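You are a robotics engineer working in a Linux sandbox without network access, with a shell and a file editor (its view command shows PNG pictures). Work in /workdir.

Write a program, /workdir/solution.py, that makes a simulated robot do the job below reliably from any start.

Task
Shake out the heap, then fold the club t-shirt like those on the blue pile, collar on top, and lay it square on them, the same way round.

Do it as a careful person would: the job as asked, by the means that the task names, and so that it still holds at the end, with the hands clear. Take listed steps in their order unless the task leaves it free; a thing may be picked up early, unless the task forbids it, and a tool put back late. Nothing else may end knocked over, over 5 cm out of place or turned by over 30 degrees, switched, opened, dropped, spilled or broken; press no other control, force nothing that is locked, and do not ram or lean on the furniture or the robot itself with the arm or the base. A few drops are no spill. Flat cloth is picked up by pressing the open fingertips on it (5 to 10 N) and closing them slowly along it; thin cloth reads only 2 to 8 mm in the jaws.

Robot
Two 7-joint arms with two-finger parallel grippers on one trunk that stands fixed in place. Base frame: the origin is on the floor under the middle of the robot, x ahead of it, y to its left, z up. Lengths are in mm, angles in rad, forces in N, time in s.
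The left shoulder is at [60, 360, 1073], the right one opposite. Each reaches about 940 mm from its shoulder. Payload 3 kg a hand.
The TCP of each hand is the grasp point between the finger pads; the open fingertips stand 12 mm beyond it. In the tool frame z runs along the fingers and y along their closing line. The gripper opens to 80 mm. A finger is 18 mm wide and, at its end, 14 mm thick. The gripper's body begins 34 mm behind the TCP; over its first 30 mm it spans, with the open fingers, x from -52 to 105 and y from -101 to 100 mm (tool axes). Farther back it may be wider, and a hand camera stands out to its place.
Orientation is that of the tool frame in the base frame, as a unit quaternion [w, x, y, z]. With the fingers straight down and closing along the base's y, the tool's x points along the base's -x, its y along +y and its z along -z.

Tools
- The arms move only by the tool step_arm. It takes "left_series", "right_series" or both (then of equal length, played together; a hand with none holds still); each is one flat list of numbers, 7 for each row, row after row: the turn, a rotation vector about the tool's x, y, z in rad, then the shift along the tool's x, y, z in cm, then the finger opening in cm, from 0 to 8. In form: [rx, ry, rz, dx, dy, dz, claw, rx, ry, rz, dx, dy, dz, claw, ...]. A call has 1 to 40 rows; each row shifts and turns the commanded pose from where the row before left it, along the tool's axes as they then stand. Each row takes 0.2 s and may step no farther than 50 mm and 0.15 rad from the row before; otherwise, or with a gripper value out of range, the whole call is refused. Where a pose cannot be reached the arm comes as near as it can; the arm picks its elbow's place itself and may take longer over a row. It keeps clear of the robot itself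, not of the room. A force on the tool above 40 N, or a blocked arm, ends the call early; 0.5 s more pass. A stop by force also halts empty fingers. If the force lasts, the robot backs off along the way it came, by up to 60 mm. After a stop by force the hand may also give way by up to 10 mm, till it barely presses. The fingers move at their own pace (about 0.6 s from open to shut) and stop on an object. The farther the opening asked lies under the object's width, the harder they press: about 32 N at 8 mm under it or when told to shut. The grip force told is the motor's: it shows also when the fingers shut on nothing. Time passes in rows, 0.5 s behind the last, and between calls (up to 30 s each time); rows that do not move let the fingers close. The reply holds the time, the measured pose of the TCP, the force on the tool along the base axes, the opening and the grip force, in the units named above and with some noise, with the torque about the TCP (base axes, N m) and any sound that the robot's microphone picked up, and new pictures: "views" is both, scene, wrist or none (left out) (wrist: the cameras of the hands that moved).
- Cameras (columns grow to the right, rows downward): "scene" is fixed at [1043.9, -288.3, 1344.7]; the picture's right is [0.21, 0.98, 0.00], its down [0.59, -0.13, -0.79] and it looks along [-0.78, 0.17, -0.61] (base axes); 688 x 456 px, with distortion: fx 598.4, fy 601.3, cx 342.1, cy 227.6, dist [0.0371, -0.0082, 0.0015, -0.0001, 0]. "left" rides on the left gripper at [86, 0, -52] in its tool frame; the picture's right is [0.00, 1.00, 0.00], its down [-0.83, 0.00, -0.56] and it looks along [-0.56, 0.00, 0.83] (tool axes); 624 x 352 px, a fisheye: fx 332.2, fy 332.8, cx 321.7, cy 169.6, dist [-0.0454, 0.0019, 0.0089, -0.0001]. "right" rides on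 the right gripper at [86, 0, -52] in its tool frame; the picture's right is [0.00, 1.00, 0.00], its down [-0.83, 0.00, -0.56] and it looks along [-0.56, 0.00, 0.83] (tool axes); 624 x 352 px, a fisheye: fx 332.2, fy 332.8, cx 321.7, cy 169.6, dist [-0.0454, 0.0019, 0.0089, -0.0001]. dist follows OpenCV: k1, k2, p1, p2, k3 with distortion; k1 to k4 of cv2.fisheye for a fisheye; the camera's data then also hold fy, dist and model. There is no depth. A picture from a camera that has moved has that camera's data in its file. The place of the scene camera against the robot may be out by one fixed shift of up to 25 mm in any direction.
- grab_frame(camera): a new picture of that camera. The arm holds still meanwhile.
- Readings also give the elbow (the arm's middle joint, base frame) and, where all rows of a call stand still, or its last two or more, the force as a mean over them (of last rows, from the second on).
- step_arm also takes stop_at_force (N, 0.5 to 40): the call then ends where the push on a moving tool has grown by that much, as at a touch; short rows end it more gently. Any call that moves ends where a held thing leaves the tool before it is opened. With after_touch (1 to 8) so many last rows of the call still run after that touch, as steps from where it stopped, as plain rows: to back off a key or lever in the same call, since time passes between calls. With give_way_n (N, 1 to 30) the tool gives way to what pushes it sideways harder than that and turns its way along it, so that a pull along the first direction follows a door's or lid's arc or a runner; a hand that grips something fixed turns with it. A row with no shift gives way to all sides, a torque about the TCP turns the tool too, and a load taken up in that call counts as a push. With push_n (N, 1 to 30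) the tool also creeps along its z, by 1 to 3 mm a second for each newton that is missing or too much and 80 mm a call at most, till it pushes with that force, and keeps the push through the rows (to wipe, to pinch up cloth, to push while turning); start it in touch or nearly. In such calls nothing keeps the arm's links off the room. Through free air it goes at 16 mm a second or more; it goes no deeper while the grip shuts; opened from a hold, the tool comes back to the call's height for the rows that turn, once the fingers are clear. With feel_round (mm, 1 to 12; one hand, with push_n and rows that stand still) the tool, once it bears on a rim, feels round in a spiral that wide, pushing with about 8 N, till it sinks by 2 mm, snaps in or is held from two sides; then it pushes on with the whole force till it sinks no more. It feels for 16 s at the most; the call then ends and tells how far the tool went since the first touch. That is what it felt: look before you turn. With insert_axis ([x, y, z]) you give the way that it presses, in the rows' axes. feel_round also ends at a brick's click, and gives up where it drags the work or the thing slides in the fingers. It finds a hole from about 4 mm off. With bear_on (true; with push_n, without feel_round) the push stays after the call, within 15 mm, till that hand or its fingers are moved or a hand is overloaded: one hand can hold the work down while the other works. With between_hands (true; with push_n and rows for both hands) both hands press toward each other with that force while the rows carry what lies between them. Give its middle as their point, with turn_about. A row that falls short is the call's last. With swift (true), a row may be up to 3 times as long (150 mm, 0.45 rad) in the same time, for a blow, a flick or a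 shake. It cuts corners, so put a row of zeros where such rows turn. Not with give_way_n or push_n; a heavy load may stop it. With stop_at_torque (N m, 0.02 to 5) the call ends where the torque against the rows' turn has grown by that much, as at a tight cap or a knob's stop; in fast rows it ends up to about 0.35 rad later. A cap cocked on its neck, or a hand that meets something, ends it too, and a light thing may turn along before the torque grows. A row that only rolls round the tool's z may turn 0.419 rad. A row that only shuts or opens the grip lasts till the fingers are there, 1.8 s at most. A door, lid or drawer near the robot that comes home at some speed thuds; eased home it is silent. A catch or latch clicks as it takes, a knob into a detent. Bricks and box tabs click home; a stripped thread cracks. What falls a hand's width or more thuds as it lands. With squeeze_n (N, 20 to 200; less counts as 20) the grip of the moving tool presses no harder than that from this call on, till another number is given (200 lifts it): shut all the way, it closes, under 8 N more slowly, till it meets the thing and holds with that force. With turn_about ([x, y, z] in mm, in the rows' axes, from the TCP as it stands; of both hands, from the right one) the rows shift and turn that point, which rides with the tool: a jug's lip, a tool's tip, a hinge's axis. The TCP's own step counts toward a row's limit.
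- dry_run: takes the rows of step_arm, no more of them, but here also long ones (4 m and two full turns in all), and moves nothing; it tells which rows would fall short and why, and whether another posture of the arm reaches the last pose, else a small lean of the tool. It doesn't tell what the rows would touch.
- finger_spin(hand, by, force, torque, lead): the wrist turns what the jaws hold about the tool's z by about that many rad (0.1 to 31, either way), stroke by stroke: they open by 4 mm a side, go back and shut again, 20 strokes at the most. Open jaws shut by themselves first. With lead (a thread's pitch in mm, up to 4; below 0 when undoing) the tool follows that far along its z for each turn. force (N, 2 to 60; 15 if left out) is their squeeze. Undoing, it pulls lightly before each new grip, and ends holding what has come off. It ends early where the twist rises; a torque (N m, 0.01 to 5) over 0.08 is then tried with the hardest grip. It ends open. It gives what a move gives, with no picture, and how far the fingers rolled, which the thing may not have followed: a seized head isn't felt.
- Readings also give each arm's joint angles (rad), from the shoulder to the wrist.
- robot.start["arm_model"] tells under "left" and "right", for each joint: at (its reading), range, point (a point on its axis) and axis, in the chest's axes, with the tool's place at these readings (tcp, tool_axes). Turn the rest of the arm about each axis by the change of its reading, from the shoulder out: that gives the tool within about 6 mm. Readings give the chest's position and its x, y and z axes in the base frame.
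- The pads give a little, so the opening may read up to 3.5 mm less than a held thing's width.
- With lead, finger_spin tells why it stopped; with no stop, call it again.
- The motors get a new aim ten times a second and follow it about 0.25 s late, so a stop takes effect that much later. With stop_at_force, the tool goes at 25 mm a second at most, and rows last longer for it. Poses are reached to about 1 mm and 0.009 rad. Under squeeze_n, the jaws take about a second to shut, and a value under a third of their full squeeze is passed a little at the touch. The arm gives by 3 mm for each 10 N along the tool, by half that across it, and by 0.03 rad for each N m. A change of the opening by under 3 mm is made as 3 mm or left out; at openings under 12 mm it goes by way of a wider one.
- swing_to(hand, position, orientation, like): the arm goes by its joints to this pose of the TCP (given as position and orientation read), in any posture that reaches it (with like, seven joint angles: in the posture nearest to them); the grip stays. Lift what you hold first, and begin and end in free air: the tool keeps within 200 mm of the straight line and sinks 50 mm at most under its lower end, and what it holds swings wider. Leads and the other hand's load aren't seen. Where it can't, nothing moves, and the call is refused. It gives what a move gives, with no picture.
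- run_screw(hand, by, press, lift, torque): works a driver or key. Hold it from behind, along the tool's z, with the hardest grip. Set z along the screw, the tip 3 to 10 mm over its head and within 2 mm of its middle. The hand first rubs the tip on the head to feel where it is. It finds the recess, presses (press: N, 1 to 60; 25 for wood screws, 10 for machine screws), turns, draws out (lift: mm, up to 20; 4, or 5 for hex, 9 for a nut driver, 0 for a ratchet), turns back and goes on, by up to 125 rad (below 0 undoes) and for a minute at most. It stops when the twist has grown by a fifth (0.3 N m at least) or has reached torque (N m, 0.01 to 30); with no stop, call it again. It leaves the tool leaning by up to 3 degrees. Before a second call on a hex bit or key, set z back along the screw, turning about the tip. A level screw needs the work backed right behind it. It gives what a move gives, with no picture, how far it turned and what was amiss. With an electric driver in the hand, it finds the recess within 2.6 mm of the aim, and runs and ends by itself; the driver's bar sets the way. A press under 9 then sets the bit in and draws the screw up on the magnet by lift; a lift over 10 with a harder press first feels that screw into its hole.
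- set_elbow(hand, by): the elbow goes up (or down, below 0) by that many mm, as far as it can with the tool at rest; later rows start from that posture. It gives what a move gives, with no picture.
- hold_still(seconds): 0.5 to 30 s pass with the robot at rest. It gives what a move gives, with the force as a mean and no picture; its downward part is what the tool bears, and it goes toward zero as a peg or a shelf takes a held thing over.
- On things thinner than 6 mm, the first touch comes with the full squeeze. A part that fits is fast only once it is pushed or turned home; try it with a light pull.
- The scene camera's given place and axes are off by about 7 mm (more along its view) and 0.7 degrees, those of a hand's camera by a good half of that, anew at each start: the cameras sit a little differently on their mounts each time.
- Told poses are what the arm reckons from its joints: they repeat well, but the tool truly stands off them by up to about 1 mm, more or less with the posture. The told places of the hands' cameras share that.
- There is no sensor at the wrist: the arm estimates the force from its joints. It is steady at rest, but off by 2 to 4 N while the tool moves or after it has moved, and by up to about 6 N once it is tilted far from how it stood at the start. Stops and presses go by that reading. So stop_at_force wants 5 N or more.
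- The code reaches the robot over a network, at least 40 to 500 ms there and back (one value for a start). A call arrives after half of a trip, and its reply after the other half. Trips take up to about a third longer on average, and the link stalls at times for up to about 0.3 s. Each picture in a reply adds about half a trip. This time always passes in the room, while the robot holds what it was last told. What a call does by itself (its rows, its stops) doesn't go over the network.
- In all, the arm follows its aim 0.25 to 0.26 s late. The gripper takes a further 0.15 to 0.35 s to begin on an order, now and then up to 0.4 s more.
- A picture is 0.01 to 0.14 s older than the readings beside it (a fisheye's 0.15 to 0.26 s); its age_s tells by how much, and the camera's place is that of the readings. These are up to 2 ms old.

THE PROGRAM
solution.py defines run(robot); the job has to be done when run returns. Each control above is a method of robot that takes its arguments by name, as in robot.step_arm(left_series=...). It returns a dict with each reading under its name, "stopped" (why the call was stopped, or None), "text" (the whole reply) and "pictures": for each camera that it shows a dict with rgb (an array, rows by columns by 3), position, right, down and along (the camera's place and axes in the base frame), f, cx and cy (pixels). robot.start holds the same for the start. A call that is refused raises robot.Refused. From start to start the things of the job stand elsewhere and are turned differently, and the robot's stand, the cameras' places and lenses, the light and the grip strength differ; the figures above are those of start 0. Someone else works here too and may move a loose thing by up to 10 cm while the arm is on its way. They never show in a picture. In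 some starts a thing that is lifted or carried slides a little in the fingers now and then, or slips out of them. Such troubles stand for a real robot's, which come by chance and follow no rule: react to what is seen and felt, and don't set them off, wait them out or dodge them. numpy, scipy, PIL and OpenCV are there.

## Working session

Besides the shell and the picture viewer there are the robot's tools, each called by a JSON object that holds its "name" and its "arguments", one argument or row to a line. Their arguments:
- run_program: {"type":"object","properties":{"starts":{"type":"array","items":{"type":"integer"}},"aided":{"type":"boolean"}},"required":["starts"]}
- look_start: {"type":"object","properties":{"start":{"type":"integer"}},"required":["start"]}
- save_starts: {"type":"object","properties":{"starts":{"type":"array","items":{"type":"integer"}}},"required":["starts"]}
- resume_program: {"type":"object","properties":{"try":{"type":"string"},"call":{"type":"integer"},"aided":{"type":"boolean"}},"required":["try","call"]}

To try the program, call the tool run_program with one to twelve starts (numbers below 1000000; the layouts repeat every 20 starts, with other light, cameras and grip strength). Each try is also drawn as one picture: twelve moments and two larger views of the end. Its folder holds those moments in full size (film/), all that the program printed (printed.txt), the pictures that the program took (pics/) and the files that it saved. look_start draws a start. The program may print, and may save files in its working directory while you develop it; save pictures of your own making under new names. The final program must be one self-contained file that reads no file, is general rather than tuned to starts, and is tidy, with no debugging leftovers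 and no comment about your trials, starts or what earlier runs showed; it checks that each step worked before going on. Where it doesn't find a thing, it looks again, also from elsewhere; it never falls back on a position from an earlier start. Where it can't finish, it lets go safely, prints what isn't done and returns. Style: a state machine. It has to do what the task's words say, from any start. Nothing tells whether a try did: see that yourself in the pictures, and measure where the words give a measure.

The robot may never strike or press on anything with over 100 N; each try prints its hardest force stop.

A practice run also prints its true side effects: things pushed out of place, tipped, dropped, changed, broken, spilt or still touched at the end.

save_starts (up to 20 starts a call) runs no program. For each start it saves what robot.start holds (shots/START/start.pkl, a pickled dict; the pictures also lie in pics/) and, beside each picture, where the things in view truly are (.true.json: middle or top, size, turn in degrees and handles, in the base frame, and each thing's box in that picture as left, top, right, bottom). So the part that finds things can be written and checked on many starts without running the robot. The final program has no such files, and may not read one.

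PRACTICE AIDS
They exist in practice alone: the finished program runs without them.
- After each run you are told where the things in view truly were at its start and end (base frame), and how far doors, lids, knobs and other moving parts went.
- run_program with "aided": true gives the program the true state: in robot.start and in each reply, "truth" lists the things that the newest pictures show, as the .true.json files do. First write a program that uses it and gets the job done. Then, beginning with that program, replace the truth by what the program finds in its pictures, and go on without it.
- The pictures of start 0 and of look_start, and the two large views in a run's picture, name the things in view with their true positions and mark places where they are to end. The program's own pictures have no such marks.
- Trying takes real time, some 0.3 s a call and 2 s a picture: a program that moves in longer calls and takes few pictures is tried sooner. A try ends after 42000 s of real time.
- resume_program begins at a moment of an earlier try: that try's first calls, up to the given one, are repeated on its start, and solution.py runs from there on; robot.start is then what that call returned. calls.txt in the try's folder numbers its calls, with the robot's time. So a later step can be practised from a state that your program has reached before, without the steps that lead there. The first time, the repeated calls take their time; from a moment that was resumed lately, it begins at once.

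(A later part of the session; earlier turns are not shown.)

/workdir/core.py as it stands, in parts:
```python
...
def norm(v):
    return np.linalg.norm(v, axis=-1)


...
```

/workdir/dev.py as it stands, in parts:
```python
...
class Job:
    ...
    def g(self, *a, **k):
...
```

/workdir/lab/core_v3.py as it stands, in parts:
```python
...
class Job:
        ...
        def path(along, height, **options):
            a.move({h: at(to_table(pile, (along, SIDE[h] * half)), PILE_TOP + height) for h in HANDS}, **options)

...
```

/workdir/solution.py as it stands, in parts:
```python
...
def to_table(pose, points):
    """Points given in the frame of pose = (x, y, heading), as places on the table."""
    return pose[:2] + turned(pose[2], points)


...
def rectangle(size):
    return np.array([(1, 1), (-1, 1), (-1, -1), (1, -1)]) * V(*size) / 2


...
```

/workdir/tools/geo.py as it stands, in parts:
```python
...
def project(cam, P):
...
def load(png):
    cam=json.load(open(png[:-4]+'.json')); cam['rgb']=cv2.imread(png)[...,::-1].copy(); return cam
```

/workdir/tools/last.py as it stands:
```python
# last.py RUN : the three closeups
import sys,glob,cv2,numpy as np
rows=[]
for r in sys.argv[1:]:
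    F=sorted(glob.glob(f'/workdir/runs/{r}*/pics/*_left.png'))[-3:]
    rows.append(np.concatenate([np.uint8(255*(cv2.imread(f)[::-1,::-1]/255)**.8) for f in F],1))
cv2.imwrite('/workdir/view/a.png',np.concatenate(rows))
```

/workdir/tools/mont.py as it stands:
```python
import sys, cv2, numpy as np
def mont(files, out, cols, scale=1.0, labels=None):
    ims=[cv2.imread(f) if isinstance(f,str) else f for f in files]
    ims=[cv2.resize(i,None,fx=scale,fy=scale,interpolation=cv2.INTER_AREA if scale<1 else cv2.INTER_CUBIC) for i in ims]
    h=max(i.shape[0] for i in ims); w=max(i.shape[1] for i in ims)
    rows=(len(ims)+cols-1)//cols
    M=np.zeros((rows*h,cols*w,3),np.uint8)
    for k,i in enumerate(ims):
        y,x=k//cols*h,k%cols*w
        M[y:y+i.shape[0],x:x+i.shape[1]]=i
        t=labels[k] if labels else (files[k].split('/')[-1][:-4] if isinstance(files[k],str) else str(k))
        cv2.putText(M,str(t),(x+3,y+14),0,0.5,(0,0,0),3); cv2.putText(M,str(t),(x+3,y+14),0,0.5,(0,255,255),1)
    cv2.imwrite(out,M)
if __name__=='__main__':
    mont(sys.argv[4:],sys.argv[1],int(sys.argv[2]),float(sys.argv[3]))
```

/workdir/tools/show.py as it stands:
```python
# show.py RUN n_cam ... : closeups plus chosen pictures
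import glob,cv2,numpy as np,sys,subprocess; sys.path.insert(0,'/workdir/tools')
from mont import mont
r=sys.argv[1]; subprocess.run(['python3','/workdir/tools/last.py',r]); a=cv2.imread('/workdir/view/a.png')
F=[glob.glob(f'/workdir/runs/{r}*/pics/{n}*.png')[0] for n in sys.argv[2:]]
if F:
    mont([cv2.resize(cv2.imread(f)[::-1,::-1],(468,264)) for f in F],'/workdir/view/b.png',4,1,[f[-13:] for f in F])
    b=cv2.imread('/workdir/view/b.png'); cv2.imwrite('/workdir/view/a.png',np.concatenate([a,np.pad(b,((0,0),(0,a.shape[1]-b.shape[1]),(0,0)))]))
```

View /workdir/view/a.png

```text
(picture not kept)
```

```bash
cd /workdir; python3 - <<'E'
import re,glob,numpy as np
for f in sorted(glob.glob('runs/0[12][17]_start*/printed.txt')):
    L=open(f).read().split('\n'); hold=''
    for i,l in enumerate(L):
        if l.startswith('  holds ['): hold=l.split()[1]
        if 'stretch_ends' in l and l.startswith('=='): hold='ends' if l.startswith('== hang') else hold
        m=re.findall(r'[lr]\[(-?\d+),(-?\d+),(-?\d+)\]e\d+ g([\d.]+)',l)
        if ' hang n' in l and ' hang n' in L[i-1] and len(m)==2:
            p=re.findall(r'[lr]\[(-?\d+),(-?\d+),(-?\d+)\]e\d+ g([\d.]+)',L[i-1]); s=lambda m:round(np.linalg.norm(np.array(m[0][:3],float)-np.array(m[1][:3],float)))
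            print(f[5:17],hold,'from',s(p),'to',s(m),'g',p[0][3],p[1][3],'->',m[0][3],m[1][3],l[l.find('in row'):][:50] if 'in row' in l else '')
E
grep -il "force" runs/00*/printed.txt runs/010*/printed.txt; sed -n 1,200p runs/021_start42/printed.txt | grep -v "swing\|look" | cut -c1-200 | sed -n 8,75p
```

```text
011_start1/p ends from 427 to 511 g 7.8 4.6 -> 7.8 4.9 in row 4 (left hand): the force on the tool change
011_start1/p [126,hem,True,left] from 263 to 320 g 3.0 3.5 -> 3.0 3.5 in row 3 (left hand): the force on the tool change
011_start1/p ends from 482 to 575 g 4.6 5.1 -> 4.6 5.1 in row 4 (left hand): the force on the tool change
011_start1/p [33,sleeve,True,right] from 320 to 399 g 3.0 3.5 -> 3.0 3.5 in row 4 (left hand): the force on the tool change
011_start1/p [52,shoulder,True,right] from 369 to 460 g 3.2 3.0 -> 3.2 3.0 in row 5 (left hand): the force on the tool change
011_start1/p [24,shoulder,False,right] from 379 to 424 g 3.2 3.8 -> 3.2 3.8 in row 3 (left hand): the force on the tool change
011_start1/p [158,shoulder,True,right] from 384 to 429 g 5.1 3.8 -> 5.1 3.8 in row 3 (left hand): the force on the tool change
011_start1/p [40,shoulder,False,right] from 392 to 439 g 3.5 4.1 -> 3.5 4.1 in row 3 (right hand): the force on the tool chang
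011_start1/p [69,shoulder,True,right] from 379 to 422 g 3.0 3.5 -> 3.0 3.5 in row 3 (right hand): the force on the tool chang
011_start4/p ends from 460 to 539 g 4.1 4.1 -> 4.4 4.1 in row 4 (left hand): the force on the tool change
011_start4/p [69,hem,True,left] from 303 to 348 g 3.7 3.3 -> 3.7 3.3 in row 3 (left hand): the force on the tool change
011_start4/p ends from 460 to 568 g 6.3 3.7 -> 5.9 3.7 in row 5 (left hand): the force on the tool change
011_start4/p ends from 492 to 588 g 4.4 4.1 -> 4.4 4.1 
011_start4/p [76,sleeve,True,left] from 278 to 387 g 4.4 3.3 -> 4.4 3.3 in row 5 (left hand): the force on the tool change
017_start7/p ends from 450 to 563 g 3.8 2.7 -> 3.8 2.7 in row 5 (left hand): the force on the tool change
017_start7/p [31,sleeve,True,right] from 327 to 406 g 3.0 3.5 -> 3.0 3.5 in row 4 (left hand): the force on the tool change
017_start7/p [105,shoulder,False,right] from 340 to 399 g 3.0 3.2 -> 3.0 3.5 in row 3 (left hand): the force on the tool change
017_start7/p [43,shoulder,False,right] from 365 to 420 g 3.5 3.0 -> 3.5 3.0 in row 3 (left hand): the force on the tool change
017_start9/p ends from 488 to 563 g 3.4 3.7 -> 3.4 3.7 in row 4 (left hand): the force on the tool change
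017_start9/p [56,sleeve,True,right] from 316 to 381 g 3.1 5.4 -> 3.1 5.4 in row 3 (left hand): the force on the tool change
017_start9/p [76,shoulder,False,right] from 363 to 403 g 3.4 3.7 -> 3.4 4.1 in row 3 (right hand): the force on the tool chang
017_start9/p [64,shoulder,False,right] from 395 to 445 g 4.1 3.7 -> 4.1 3.7 in row 3 (left hand): the force on the tool change
017_start9/p [28,shoulder,False,right] from 383 to 433 g 3.4 3.4 -> 3.4 3.4 in row 3 (left hand): the force on the tool change
017_start9/p ends from 454 to 543 g 5.8 6.5 -> 3.7 6.8 in row 4 (right hand): the force on the tool chang
021_start42/ ends from 449 to 545 g 4.1 4.9 -> 4.3 4.9 in row 5 (right hand): the force on the tool chang
021_start42/ [65,sleeve,True,right] from 279 to 369 g 3.2 4.3 -> 3.2 4.3 in row 4 (left hand): the force on the tool change
021_start42/ [105,shoulder,False,right] from 346 to 391 g 4.1 3.5 -> 4.1 3.5 in row 3 (left hand): the force on the tool change
021_start42/ [35,shoulder,False,right] from 369 to 420 g 4.6 3.2 -> 4.6 3.2 in row 3 (left hand): the force on the tool change
021_start46/ ends from 445 to 557 g 5.6 4.5 -> 6.2 4.5 in row 5 (right hand): the force on the tool chang
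021_start46/ [68,hem,True,left] from 283 to 330 g 3.4 3.9 -> 3.4 3.9 in row 3 (right hand): the force on the tool chang
021_start46/ [46,shoulder,False,right] from 349 to 413 g 3.1 3.6 -> 3.1 3.6 in row 4 (right hand): the force on the tool chang
021_start46/ [47,shoulder,False,right] from 375 to 461 g 5.6 5.9 -> 5.3 0.0 in row 4 (right hand): the held thing left the too
021_start46/ ends from 480 to 567 g 5.0 4.8 -> 5.3 4.8 in row 4 (right hand): the force on the tool chang
021_start46/ [99,sleeve,True,right] from 250 to 401 g 4.2 5.6 -> 4.2 0.0 in row 6 (right hand): the held thing left the too
runs/003_start3/printed.txt
runs/004_start1/printed.txt
runs/004_start2/printed.txt
runs/004_start3/printed.txt
runs/005_start6/printed.txt
runs/005_start9/printed.txt
runs/006_start11/printed.txt
runs/006_start18/printed.txt
runs/009_start11/printed.txt
runs/010_start0/printed.txt
runs/010_start11/printed.txt
 #10 shake n9 36+1.0 r[629,60,1242]e2 g3.8 q0.4,-0.2,1.5 
  own [[621,-67,766],[626,-130,769],[520,-54,741],[680,-59,744],[514,-110,742]] 0.24
== shake_out -> hang_from_tip t45 r352
 #12 pinch n20 52+2.7 l[677,-72,773]e2 g4.3 q0.3,-0.4,0.9 r[401,-369,1119]e1 g79.8 q0.1,0.1,1.3 
 #13 hang_from n14 56+1.0 l[630,-110,1370]e1 g4.3 q0.4,-0.2,1.1 
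 #14 shake n9 58+1.1 l[630,-110,1370]e0 g4.1 q0.4,-0.2,1.1 
 #15 hang_from n25 64+0.6 l[797,200,830]e3 g4.1 q0.3,-0.3,1.0 
== hang_from_tip -> stretch_ends t64 r627
  own [[582,-30,747],[525,-179,742],[620,-173,741],[793,215,828],[662,56,742]] 0.33
 #17 pinch n14 72+3.2 l[797,201,830]e3 g4.1 q0.3,-0.3,1.0 r[539,-182,774]e1 g5.2 q0.3,-0.4,0.4 
 #18 hang n11 76+1.4 l[480,115,1131]e1 g4.1 q0.4,0.1,1.2 r[480,-334,1130]e2 g4.9 q0.3,0.1,1.2 
 #19 hang n5 79+2.0 l[479,163,1130]e22 g4.3 q0.4,0.1,1.2 r[480,-382,1130]e23 g4.9 q0.2,0.1,1.2 in row 5 (right hand): the force on the tool changed by as muc
 #20 shake n10 81+0.6 l[478,155,1131]e1 g4.1 q0.4,0.1,1.2 r[479,-374,1129]e1 g4.9 q0.2,0.1,1.2 
 #21 put_down n19 86+0.7 l[774,155,766]e2 g4.1 q0.1,-0.5,0.3 r[774,-373,765]e2 g4.6 q0.1,-0.3,0.2 
== stretch_ends -> spread t86 r1040
  own [[599,-140,756],[791,-388,742],[501,-249,749],[827,142,757],[584,19,742]] 0.63
  fit [ 954. -283.  141.] down share 0.6
  holds [65,sleeve,True,right] [106,shoulder,False,right] [116,shoulder,True,right] [135,sleeve,False,right] [{r:[801,-383],l:[522,-244]}]
 #23 pinch n20 102+6.8 l[522,-243,774]e1 g3.2 q0.3,-0.4,0.9 r[400,-370,1120]e0 g80.0 q0.1,0.1,1.3 
 #24 pinch n18 107+1.4 l[572,-204,820]e1 g3.2 q0.3,-0.3,1.0 r[801,-383,773]e1 g4.3 q0.1,-0.1,0.9 
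 #25 hang n14 110+0.6 l[480,85,1274]e1 g3.2 q0.5,0.1,1.6 r[480,-194,1274]e1 g4.3 q0.1,0.0,1.6 
 #26 hang n8 113+1.3 l[480,130,1275]e65 g3.2 q0.4,0.1,1.6 r[480,-239,1275]e66 g4.3 q0.1,0.0,1.6 in row 4 (left hand): the force on the tool changed by as much
 #27 shake n10 116+1.3 l[479,123,1275]e1 g3.2 q0.4,0.1,1.6 r[479,-231,1276]e1 g4.3 q0.1,0.0,1.6 
 #28 put_down n23 122+1.4 l[827,124,763]e3 g3.2 q0.2,-0.5,0.5 r[782,-230,765]e2 g4.3 q-0.0,-0.1,0.2 
== spread -> spread t122 r1539
  own [[571,-149,742],[849,-201,751],[858,117,757],[422,14,672],[596,163,742]] 0.8
  fit [ 693. -307.  103.] up share 0.76
  check lies_open False [19, 93, 6, 2, 2, 13] (22, 24, 20, 22, 45, 40)
  holds [105,shoulder,False,right] [115,shoulder,True,right] [139,shoulder,False,right] [219,shoulder,True,right] [{r:[830,-214],l:[737,133]}]
 #30 pinch n17 138+6.9 l[735,134,774]e3 g4.1 q0.2,-0.3,0.8 r[828,-214,775]e2 g3.5 q0.2,-0.2,0.8 
 #31 hang n10 141+1.4 l[680,64,1193]e3 g4.1 q0.4,-0.2,1.6 r[680,-282,1194]e1 g3.5 q0.2,-0.0,1.4 
 #32 hang n6 143+0.8 l[679,86,1193]e54 g4.1 q0.4,-0.2,1.6 r[680,-305,1194]e55 g3.5 q0.1,-0.0,1.4 in row 3 (left hand): the force on the tool changed by as much
 #33 shake n10 147+1.7 l[679,79,1194]e2 g4.1 q0.4,-0.2,1.6 r[678,-298,1195]e2 g3.5 q0.1,-0.0,1.4 
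 #34 put_down n24 153+1.5 l[468,78,766]e3 g2.9 q0.5,-0.1,0.7 r[470,-298,764]e1 g3.5 q0.2,-0.0,0.7 
== spread -> spread t153 r2006
  own [[743,-324,742],[478,-306,766],[563,16,754],[830,32,755],[567,131,742]] 0.83
  fit [ 567. -334.   89.] down share 0.78
  holds [35,shoulder,False,right] [115,shoulder,True,right] [127,hem,True,left] [127,hem,True,right] [{r:[719,-307],l:[718,76]}]
 #36 pinch n16 173+6.8 l[717,76,775]e2 g4.6 q0.5,-0.5,0.8 r[719,-307,774]e1 g3.2 q0.0,-0.0,0.6 
 #37 hang n9 175+0.6 l[680,74,1196]e1 g4.6 q0.6,-0.3,1.6 r[679,-295,1196]e2 g3.2 q0.0,-0.0,1.5 
 #38 hang n5 177+1.1 l[679,99,1197]e41 g4.6 q0.6,-0.3,1.6 r[680,-321,1196]e39 g3.2 q-0.0,0.0,1.4 in row 3 (left hand): the force on the tool changed by as much
 #39 shake n10 180+1.0 l[679,92,1197]e1 g4.6 q0.6,-0.3,1.6 r[679,-313,1195]e1 g3.2 q0.0,0.0,1.4 
 #40 put_down n24 186+0.7 l[468,91,764]e2 g4.3 q0.6,-0.3,0.8 r[470,-314,764]e1 g3.2 q0.0,0.0,0.7 
== spread -> spread t186 r2485
  own [[467,-328,748],[762,-324,742],[843,47,741],[551,47,759],[582,148,742]] 0.85
  fit [ 587. -331.   90.] up share 0.81
  check lies_open True [9, 13, 3, 4, 14, 0] (22, 24, 20, 22, 45, 40)
== spread -> fold_first_side t194 r2538
 #44 pinch n17 203+6.4 l[703,105,774]e2 g3.5 q0.3,-0.3,0.7 r[687,-307,774]e1 g3.5 q0.0,-0.1,0.6 
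 #45 put_down n30 210+0.7 l[471,49,764]e1 g3.5 q0.5,-0.1,0.8 r[470,-368,764]e1 g3.2 q0.1,-0.1,0.7 
== fold_first_side -> fold_other_side t210 r2781
  own [[697,-400,742],[525,-380,747],[592,10,749],[801,-45,748],[568,81,742]] 0.75
  fit [ 539. -393.   87.] down share 0.71
  check fold_other_side True [3, -8, 0, 6, 9, 7, 3] (14, 22, 20, 20, 22, 22, 26)
 #47 pinch n17 221+3.5 l[769,-30,777]e1 g3.8 q0.3,-0.4,0.7 r[687,-379,774]e1 g3.5 q-0.1,0.1,0.6 
 #48 put_down n7 223+0.7 l[644,-22,773]e2 g3.8 q0.4,-0.4,0.8 r[657,-377,772]e1 g3.5 q-0.1,0.1,0.5 
== fold_other_side -> bring_pile t223 r2921
  own [[655,-387,753],[548,-381,747],[593,8,748],[673,-15,766],[568,79,742]] 0.56
  check bring_pile True [16, 19] (20, 28)
  board [598. 393.   0.] []
 #51 push n19 236+1.0 l[599,458,831]e2 g79.8 q0.1,0.5,0.7 r[400,-370,1120]e0 g79.5 q-0.1,-0.0,1.3 
 #52 push n2 240+3.9 l[599,550,831]e1 g79.8 q0.0,0.5,0.8 
 #53 push n10 242+0.6 l[599,445,830]e1 g79.8 q0.1,0.5,0.7 
  board [599. 287.  -0.] []
== bring_pile -> lay_on_pile t246 r3022
 #55 pinch n18 256+6.5 l[653,47,774]e1 g3.5 q0.2,-0.3,0.7 r[476,47,778]e2 g4.3 q-0.4,-0.8,0.1 
 #56 lay_on_pi n13 260+0.9 l[653,-100,1233]e1 g3.5 q0.3,-0.2,1.3 r[475,-101,1233]e1 g4.3 q-0.2,-0.6,0.9 
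   T  hand 55,-387,436 hem 22,-440,-3 -21,-428,17 slv -108,-441,368 62,-442,336 nape -31,-370,422 mid -26,-401,251 box 67,-448,329 70,-382,420 -147,-382,429 -111,-439,357 top 443.0
```

```bash
cd /workdir; python3 tools/tops.py runs/021_start42 s=2.2 c=4 a=20; cp view/a.png view/c.png; python3 tools/show.py 021_start42; ls runs/021_start42/pics | grep png | tr '\n' ' '
```

```text
000_left.png 000_right.png 000_scene.png 001_left.png 001_right.png 005_left.png 005_right.png 008_left.png 008_right.png 015_left.png 015_right.png 024_right.png 033_left.png 033_right.png 044_left.png 044_right.png 053_left.png 053_right.png 062_left.png 062_right.png 068_left.png 068_right.png 072_left.png 072_right.png 074_left.png 074_right.png 079_left.png 079_right.png 082_left.png 082_right.png 082_scene.png 083_left.png 083_right.png 083_scene.png 084_left.png 084_right.png 084_scene.png 085_left.png 085_right.png 085_scene.png 086_left.png 086_right.png 090_left.png 090_right.png 091_left.png 091_right.png 092_left.png 093_left.png 
```

View /workdir/view/c.png

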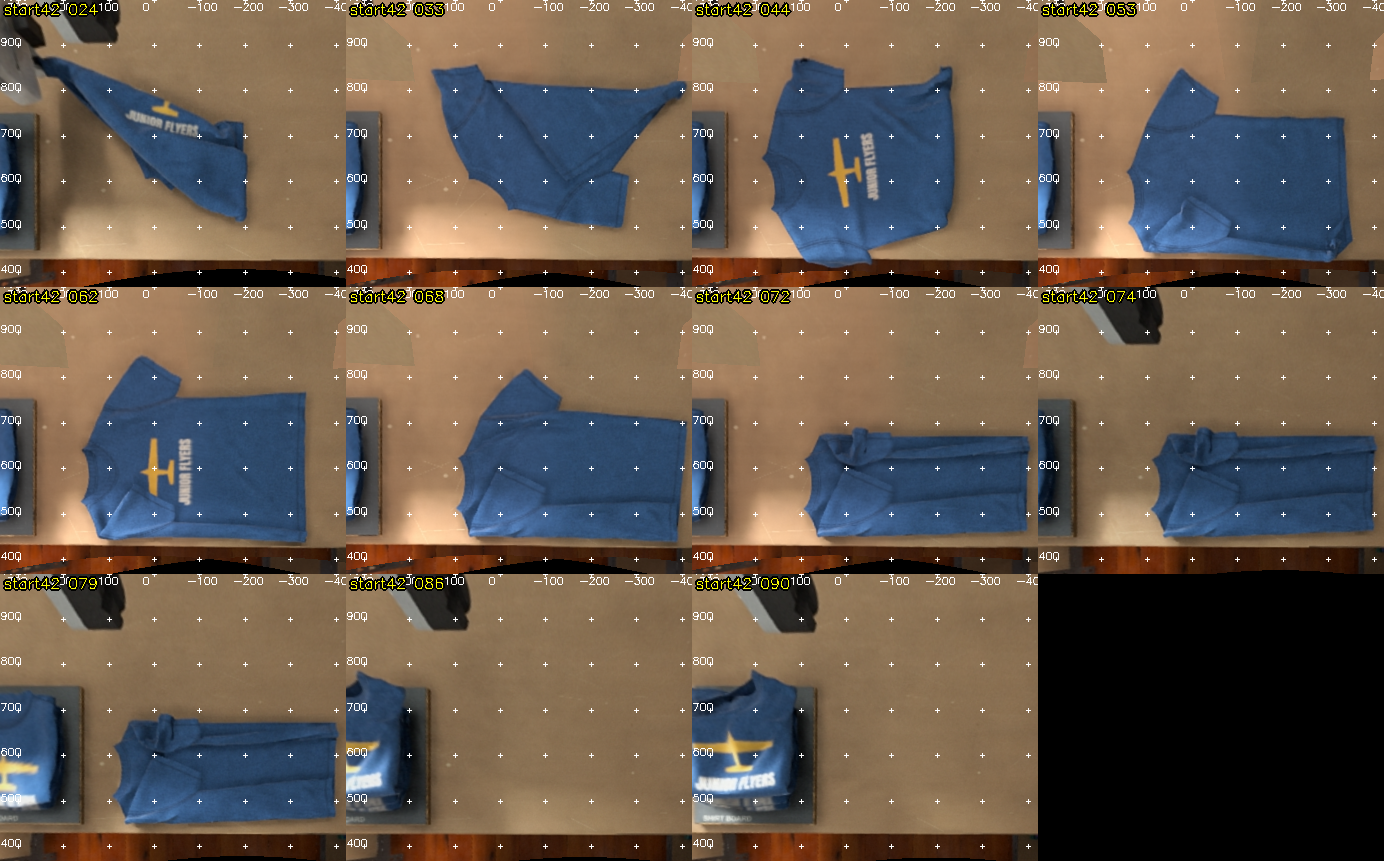

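View /workdir/view/a.png

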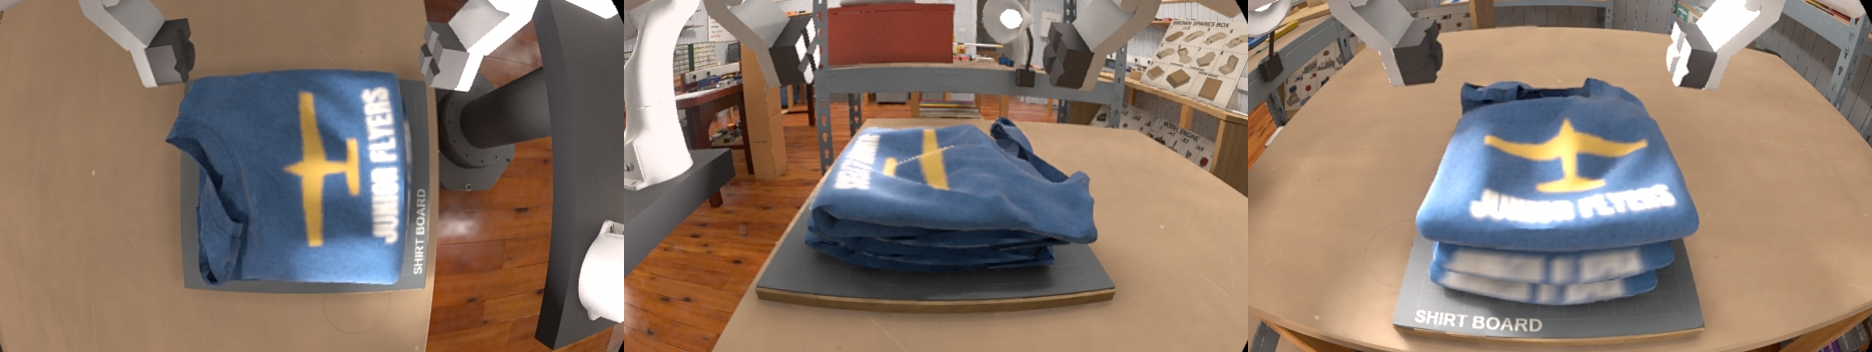

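```bash
cd /workdir; for r in 017_start7 018_start9 019_start9; do echo $r; sed -n '/def lay_on_pile/,/return self.check_result/p' runs/$r/solution.py | tail -n +5 | cut -c1-160; done; grep "   T" runs/018_start9/printed.txt | cut -c1-200; python3 - <<'E'
import sys; sys.path[:0]=['/workdir/tools','/workdir']
from geo import *; from mont import mont; import core as m, glob
ims=[];names=[]
def one(run,n,p,z=815):
    pose=np.array(p,float); c=load(f'/workdir/runs/{run}/pics/{n}_left.png')
    s=.9; U,W=np.meshgrid(np.arange(180,-160,-s),np.arange(150,-150,-s),indexing='ij'); P=m.to_table(pose,np.dstack([U,W]))
    uv=project(c,np.dstack([P,np.full_like(U,z)])).astype(np.float32); im=cv2.remap(np.ascontiguousarray(c["rgb"][...,::-1]),uv[...,0],uv[...,1],cv2.INTER_CUBIC); im=np.uint8(255*(im/255)**.6)
    cv2.rectangle(im,(int((150-107.5)/s),int((180-122)/s)),(int((150+107.5)/s),int((180+122)/s)),(0,0,255),1); ims.append(im); names.append(f'{run}:{n}')
one('017_start7','088',(627,297,-7)); one('017_start9','098',(649,298,-8))
for r in ('018_start9','019_start9'):
    n=sorted(glob.glob(f'runs/{r}/pics/*_left.png'))[-3][-12:-9]; one(r,n,(653,299,-8))
one('020_start9','106',(653,299,-8)); one('021_start42','091',(598,203,0))
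mont(ims,'/workdir/view/a.png',3,1,names)
E
```

```text
017_start7
        across = {h: shirt.side(pose, -SIDE[h], 415) + SIDE[h] * 17 for h in HANDS}
        along = {h: shirt.end(pose, 1, v) - 12 for h, v in across.items()}
        self.pinch({h: to_table(pose, (along[h], across[h])) for h in HANDS}, dict.fromkeys(HANDS, pose[2] - 90), TABLE + 4)
        span, length = norm(a.span()) + 4, np.mean([*along.values()]) - shirt.end(pose, -1, 0) - 8

        def over(u, height):
            return {h: at(to_table(pile, (u, SIDE[h] * span / 2)), PILE_TOP + height) for h in HANDS}

        a.shift(HANDS, at(-60 * towards(pose[2]), 120), step=35)
        self.swing_pair(at(to_table(pose, (300, 0)), TABLE + length + 70), heading(a.span()), span, step=40)
        self.carry(HANDS)
        self.swing_pair(at(to_table(pile, (98, 0)), PILE_TOP + length + 35), pile[2] + 90, span, step=35)
        self.placed = True
        self.carry(HANDS)
        a.move(over(98, length + 6), step=15)
        a.move(over(-132, length - 213), step=25)
        self.carry(HANDS)
        a.move(over(15, 85), step=25)
        self.put_down(over(80, 38), towards(pile[2]))
        return self.check_result
018_start9
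        across = {h: shirt.side(pose, -SIDE[h], 415) + SIDE[h] * 17 for h in HANDS}
        along = min(shirt.end(pose, 1, v) for v in across.values()) - 12
        self.pinch({h: to_table(pose, (along, across[h])) for h in HANDS}, dict.fromkeys(HANDS, pose[2] - 90), TABLE + 4)
        span, length = norm(a.span()) + 4, along - shirt.end(pose, -1, 0) - 8

        def over(u, height):
            return {h: at(to_table(pile, (u, SIDE[h] * span / 2)), PILE_TOP + height) for h in HANDS}

        a.shift(HANDS, at(-60 * towards(pose[2]), 120), step=35)
        self.swing_pair(at(to_table(pose, (300, 0)), TABLE + length + 70), heading(a.span()), span, step=40)
        self.carry(HANDS)
        self.swing_pair(at(to_table(pile, (70, 0)), PILE_TOP + length + 35), pile[2] + 90, span, step=35)
        self.placed = True
        self.carry(HANDS)
        a.move(over(70, length + 6), step=15)
        self.carry(HANDS)
        a.move(over(-45, length - 100), step=25)
        self.carry(HANDS)
        a.move(over(-160, length - 205), step=25)
        self.carry(HANDS)
        a.move(over(-85, 160), step=25)
        self.carry(HANDS)
        a.move(over(-10, 85), step=25)
        self.carry(HANDS)
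        self.put_down(over(50, 34), towards(pile[2]), stroke=50)
        self.carry([])
        return self.check_result
019_start9
        across = {h: shirt.side(pose, -SIDE[h], 415) + SIDE[h] * 15 for h in HANDS}
        along = min(shirt.end(pose, 1, v) for v in across.values()) - 12
        self.pinch({h: to_table(pose, (along, across[h])) for h in HANDS}, dict.fromkeys(HANDS, pose[2] - 90), TABLE + 4)
        span, length = norm(a.span()) + 10, along - shirt.end(pose, -1, 0) - 8

        def over(u, height):
            return {h: at(to_table(pile, (u, SIDE[h] * span / 2)), PILE_TOP + height) for h in HANDS}

        a.shift(HANDS, at(-60 * towards(pose[2]), 120), step=35)
        self.swing_pair(at(to_table(pose, (300, 0)), TABLE + length + 70), heading(a.span()), span, step=40)
        self.carry(HANDS)
        self.swing_pair(at(to_table(pile, (30, 0)), PILE_TOP + length + 35), pile[2] + 90, span, step=35)
        self.placed = True
        self.carry(HANDS)
        a.move(over(30, length + 6), step=15)
        a.move(over(-165, length - 170), step=25)
        self.carry(HANDS)
        a.move(over(-5, 100), step=25)
        a.move(over(66, 36), step=25)
        self.carry(HANDS)
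        a.grip(HANDS, 56.)
        self.carry([])
        a.shift(HANDS, (0, 0, 100), step=25)
        self.carry([])
        return self.check_result
   T  hands [18, -247, -17] [-152, -266, -15] hem [17, -679, -34] [-28, -677, -48] slv [-25, -280, -49] [18, -283, -27] nape [-52, -213, -50] mid [-39, -429, -48] box [-101, -690, -46] [75, -678, -49]
   T  hands [18, -247, -17] [-152, -266, -15] hem [17, -679, -34] [-28, -677, -48] slv [-25, -280, -49] [18, -283, -27] nape [-52, -213, -50] mid [-39, -429, -48] box [-101, -690, -46] [75, -678, -49]
   T  hands [43, -394, 451] [-130, -415, 450] hem [-30, -426, 8] [-32, -435, 14] slv [-10, -394, 390] [43, -424, 342] nape [-28, -355, 433] mid [-34, -406, 255] box [33, -446, 49] [30, -341, 447] [-13
   T  hands [71, 87, 470] [70, -88, 470] hem [96, 13, 28] [110, 5, 35] slv [75, 29, 402] [97, 88, 346] nape [25, 21, 446] mid [76, 6, 274] box [83, -96, 449] [106, 85, 335] [22, 75, 472] [49, -89, 455
   T  hands [71, 87, 441] [70, -88, 441] hem [110, 11, 2] [123, 6, 8] slv [75, 29, 373] [96, 86, 317] nape [25, 20, 418] mid [78, 4, 246] box [104, -82, 215] [128, 62, 34] [51, 98, 432] [48, -90, 427]
   T  hands [-45, 86, 335] [-45, -87, 336] hem [115, 7, 9] [119, -16, 16] slv [-26, 15, 247] [-12, 87, 212] nape [-94, 19, 319] mid [-13, 3, 155] box [111, -79, 14] [125, 70, 3] [-66, 97, 327] [-70, -
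   T  hands [-161, 85, 231] [-160, -88, 231] hem [113, 11, 14] [117, -13, 22] slv [-91, -77, 127] [-106, 83, 115] nape [-209, 18, 211] mid [-79, 3, 82] box [111, -75, 15] [129, 66, 13] [-181, 97, 222]
   T  hands [-85, 85, 159] [-86, -87, 159] hem [113, 11, 14] [116, -13, 21] slv [-49, -60, 40] [-60, 83, 32] nape [-135, 18, 142] mid [-60, 4, 42] box [111, -75, 15] [129, 66, 14] [-137, 91, 3] [-123,
   T  hands [-11, 86, 84] [-11, -87, 83] hem [113, 11, 14] [116, -13, 21] slv [-48, -52, 9] [-44, 74, 14] nape [-55, 18, 78] mid [-40, 3, 23] box [110, -74, 15] [129, 66, 14] [-129, 97, 12] [-116, -95
   T  hands [50, 84, 32] [49, -87, 33] hem [113, 14, 15] [117, -14, 20] slv [-25, -51, 10] [-27, 76, 11] nape [26, 16, 36] mid [-9, 3, 17] box [111, -77, 14] [129, 67, 14] [-102, 98, 13] [-112, -68, 1
   T  hands [105, 86, 128] [105, -87, 129] hem [120, 15, 11] [127, -12, 12] slv [-12, -47, 9] [-11, 83, 15] nape [85, 21, 83] mid [9, 7, 24] box [125, -73, 9] [137, 70, 7] [-85, 96, 21] [-101, -67, 21
   T end hands [-135, -18, 167] [-93, -543, 274] hem [120, 16, 9] [127, -12, 10] slv [-12, -47, 9] [-11, 83, 14] nape [103, 29, 32] mid [9, 7, 17] box [126, -74, 9] [105, 126, 27] [-86, 97, 20] [-101,
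```

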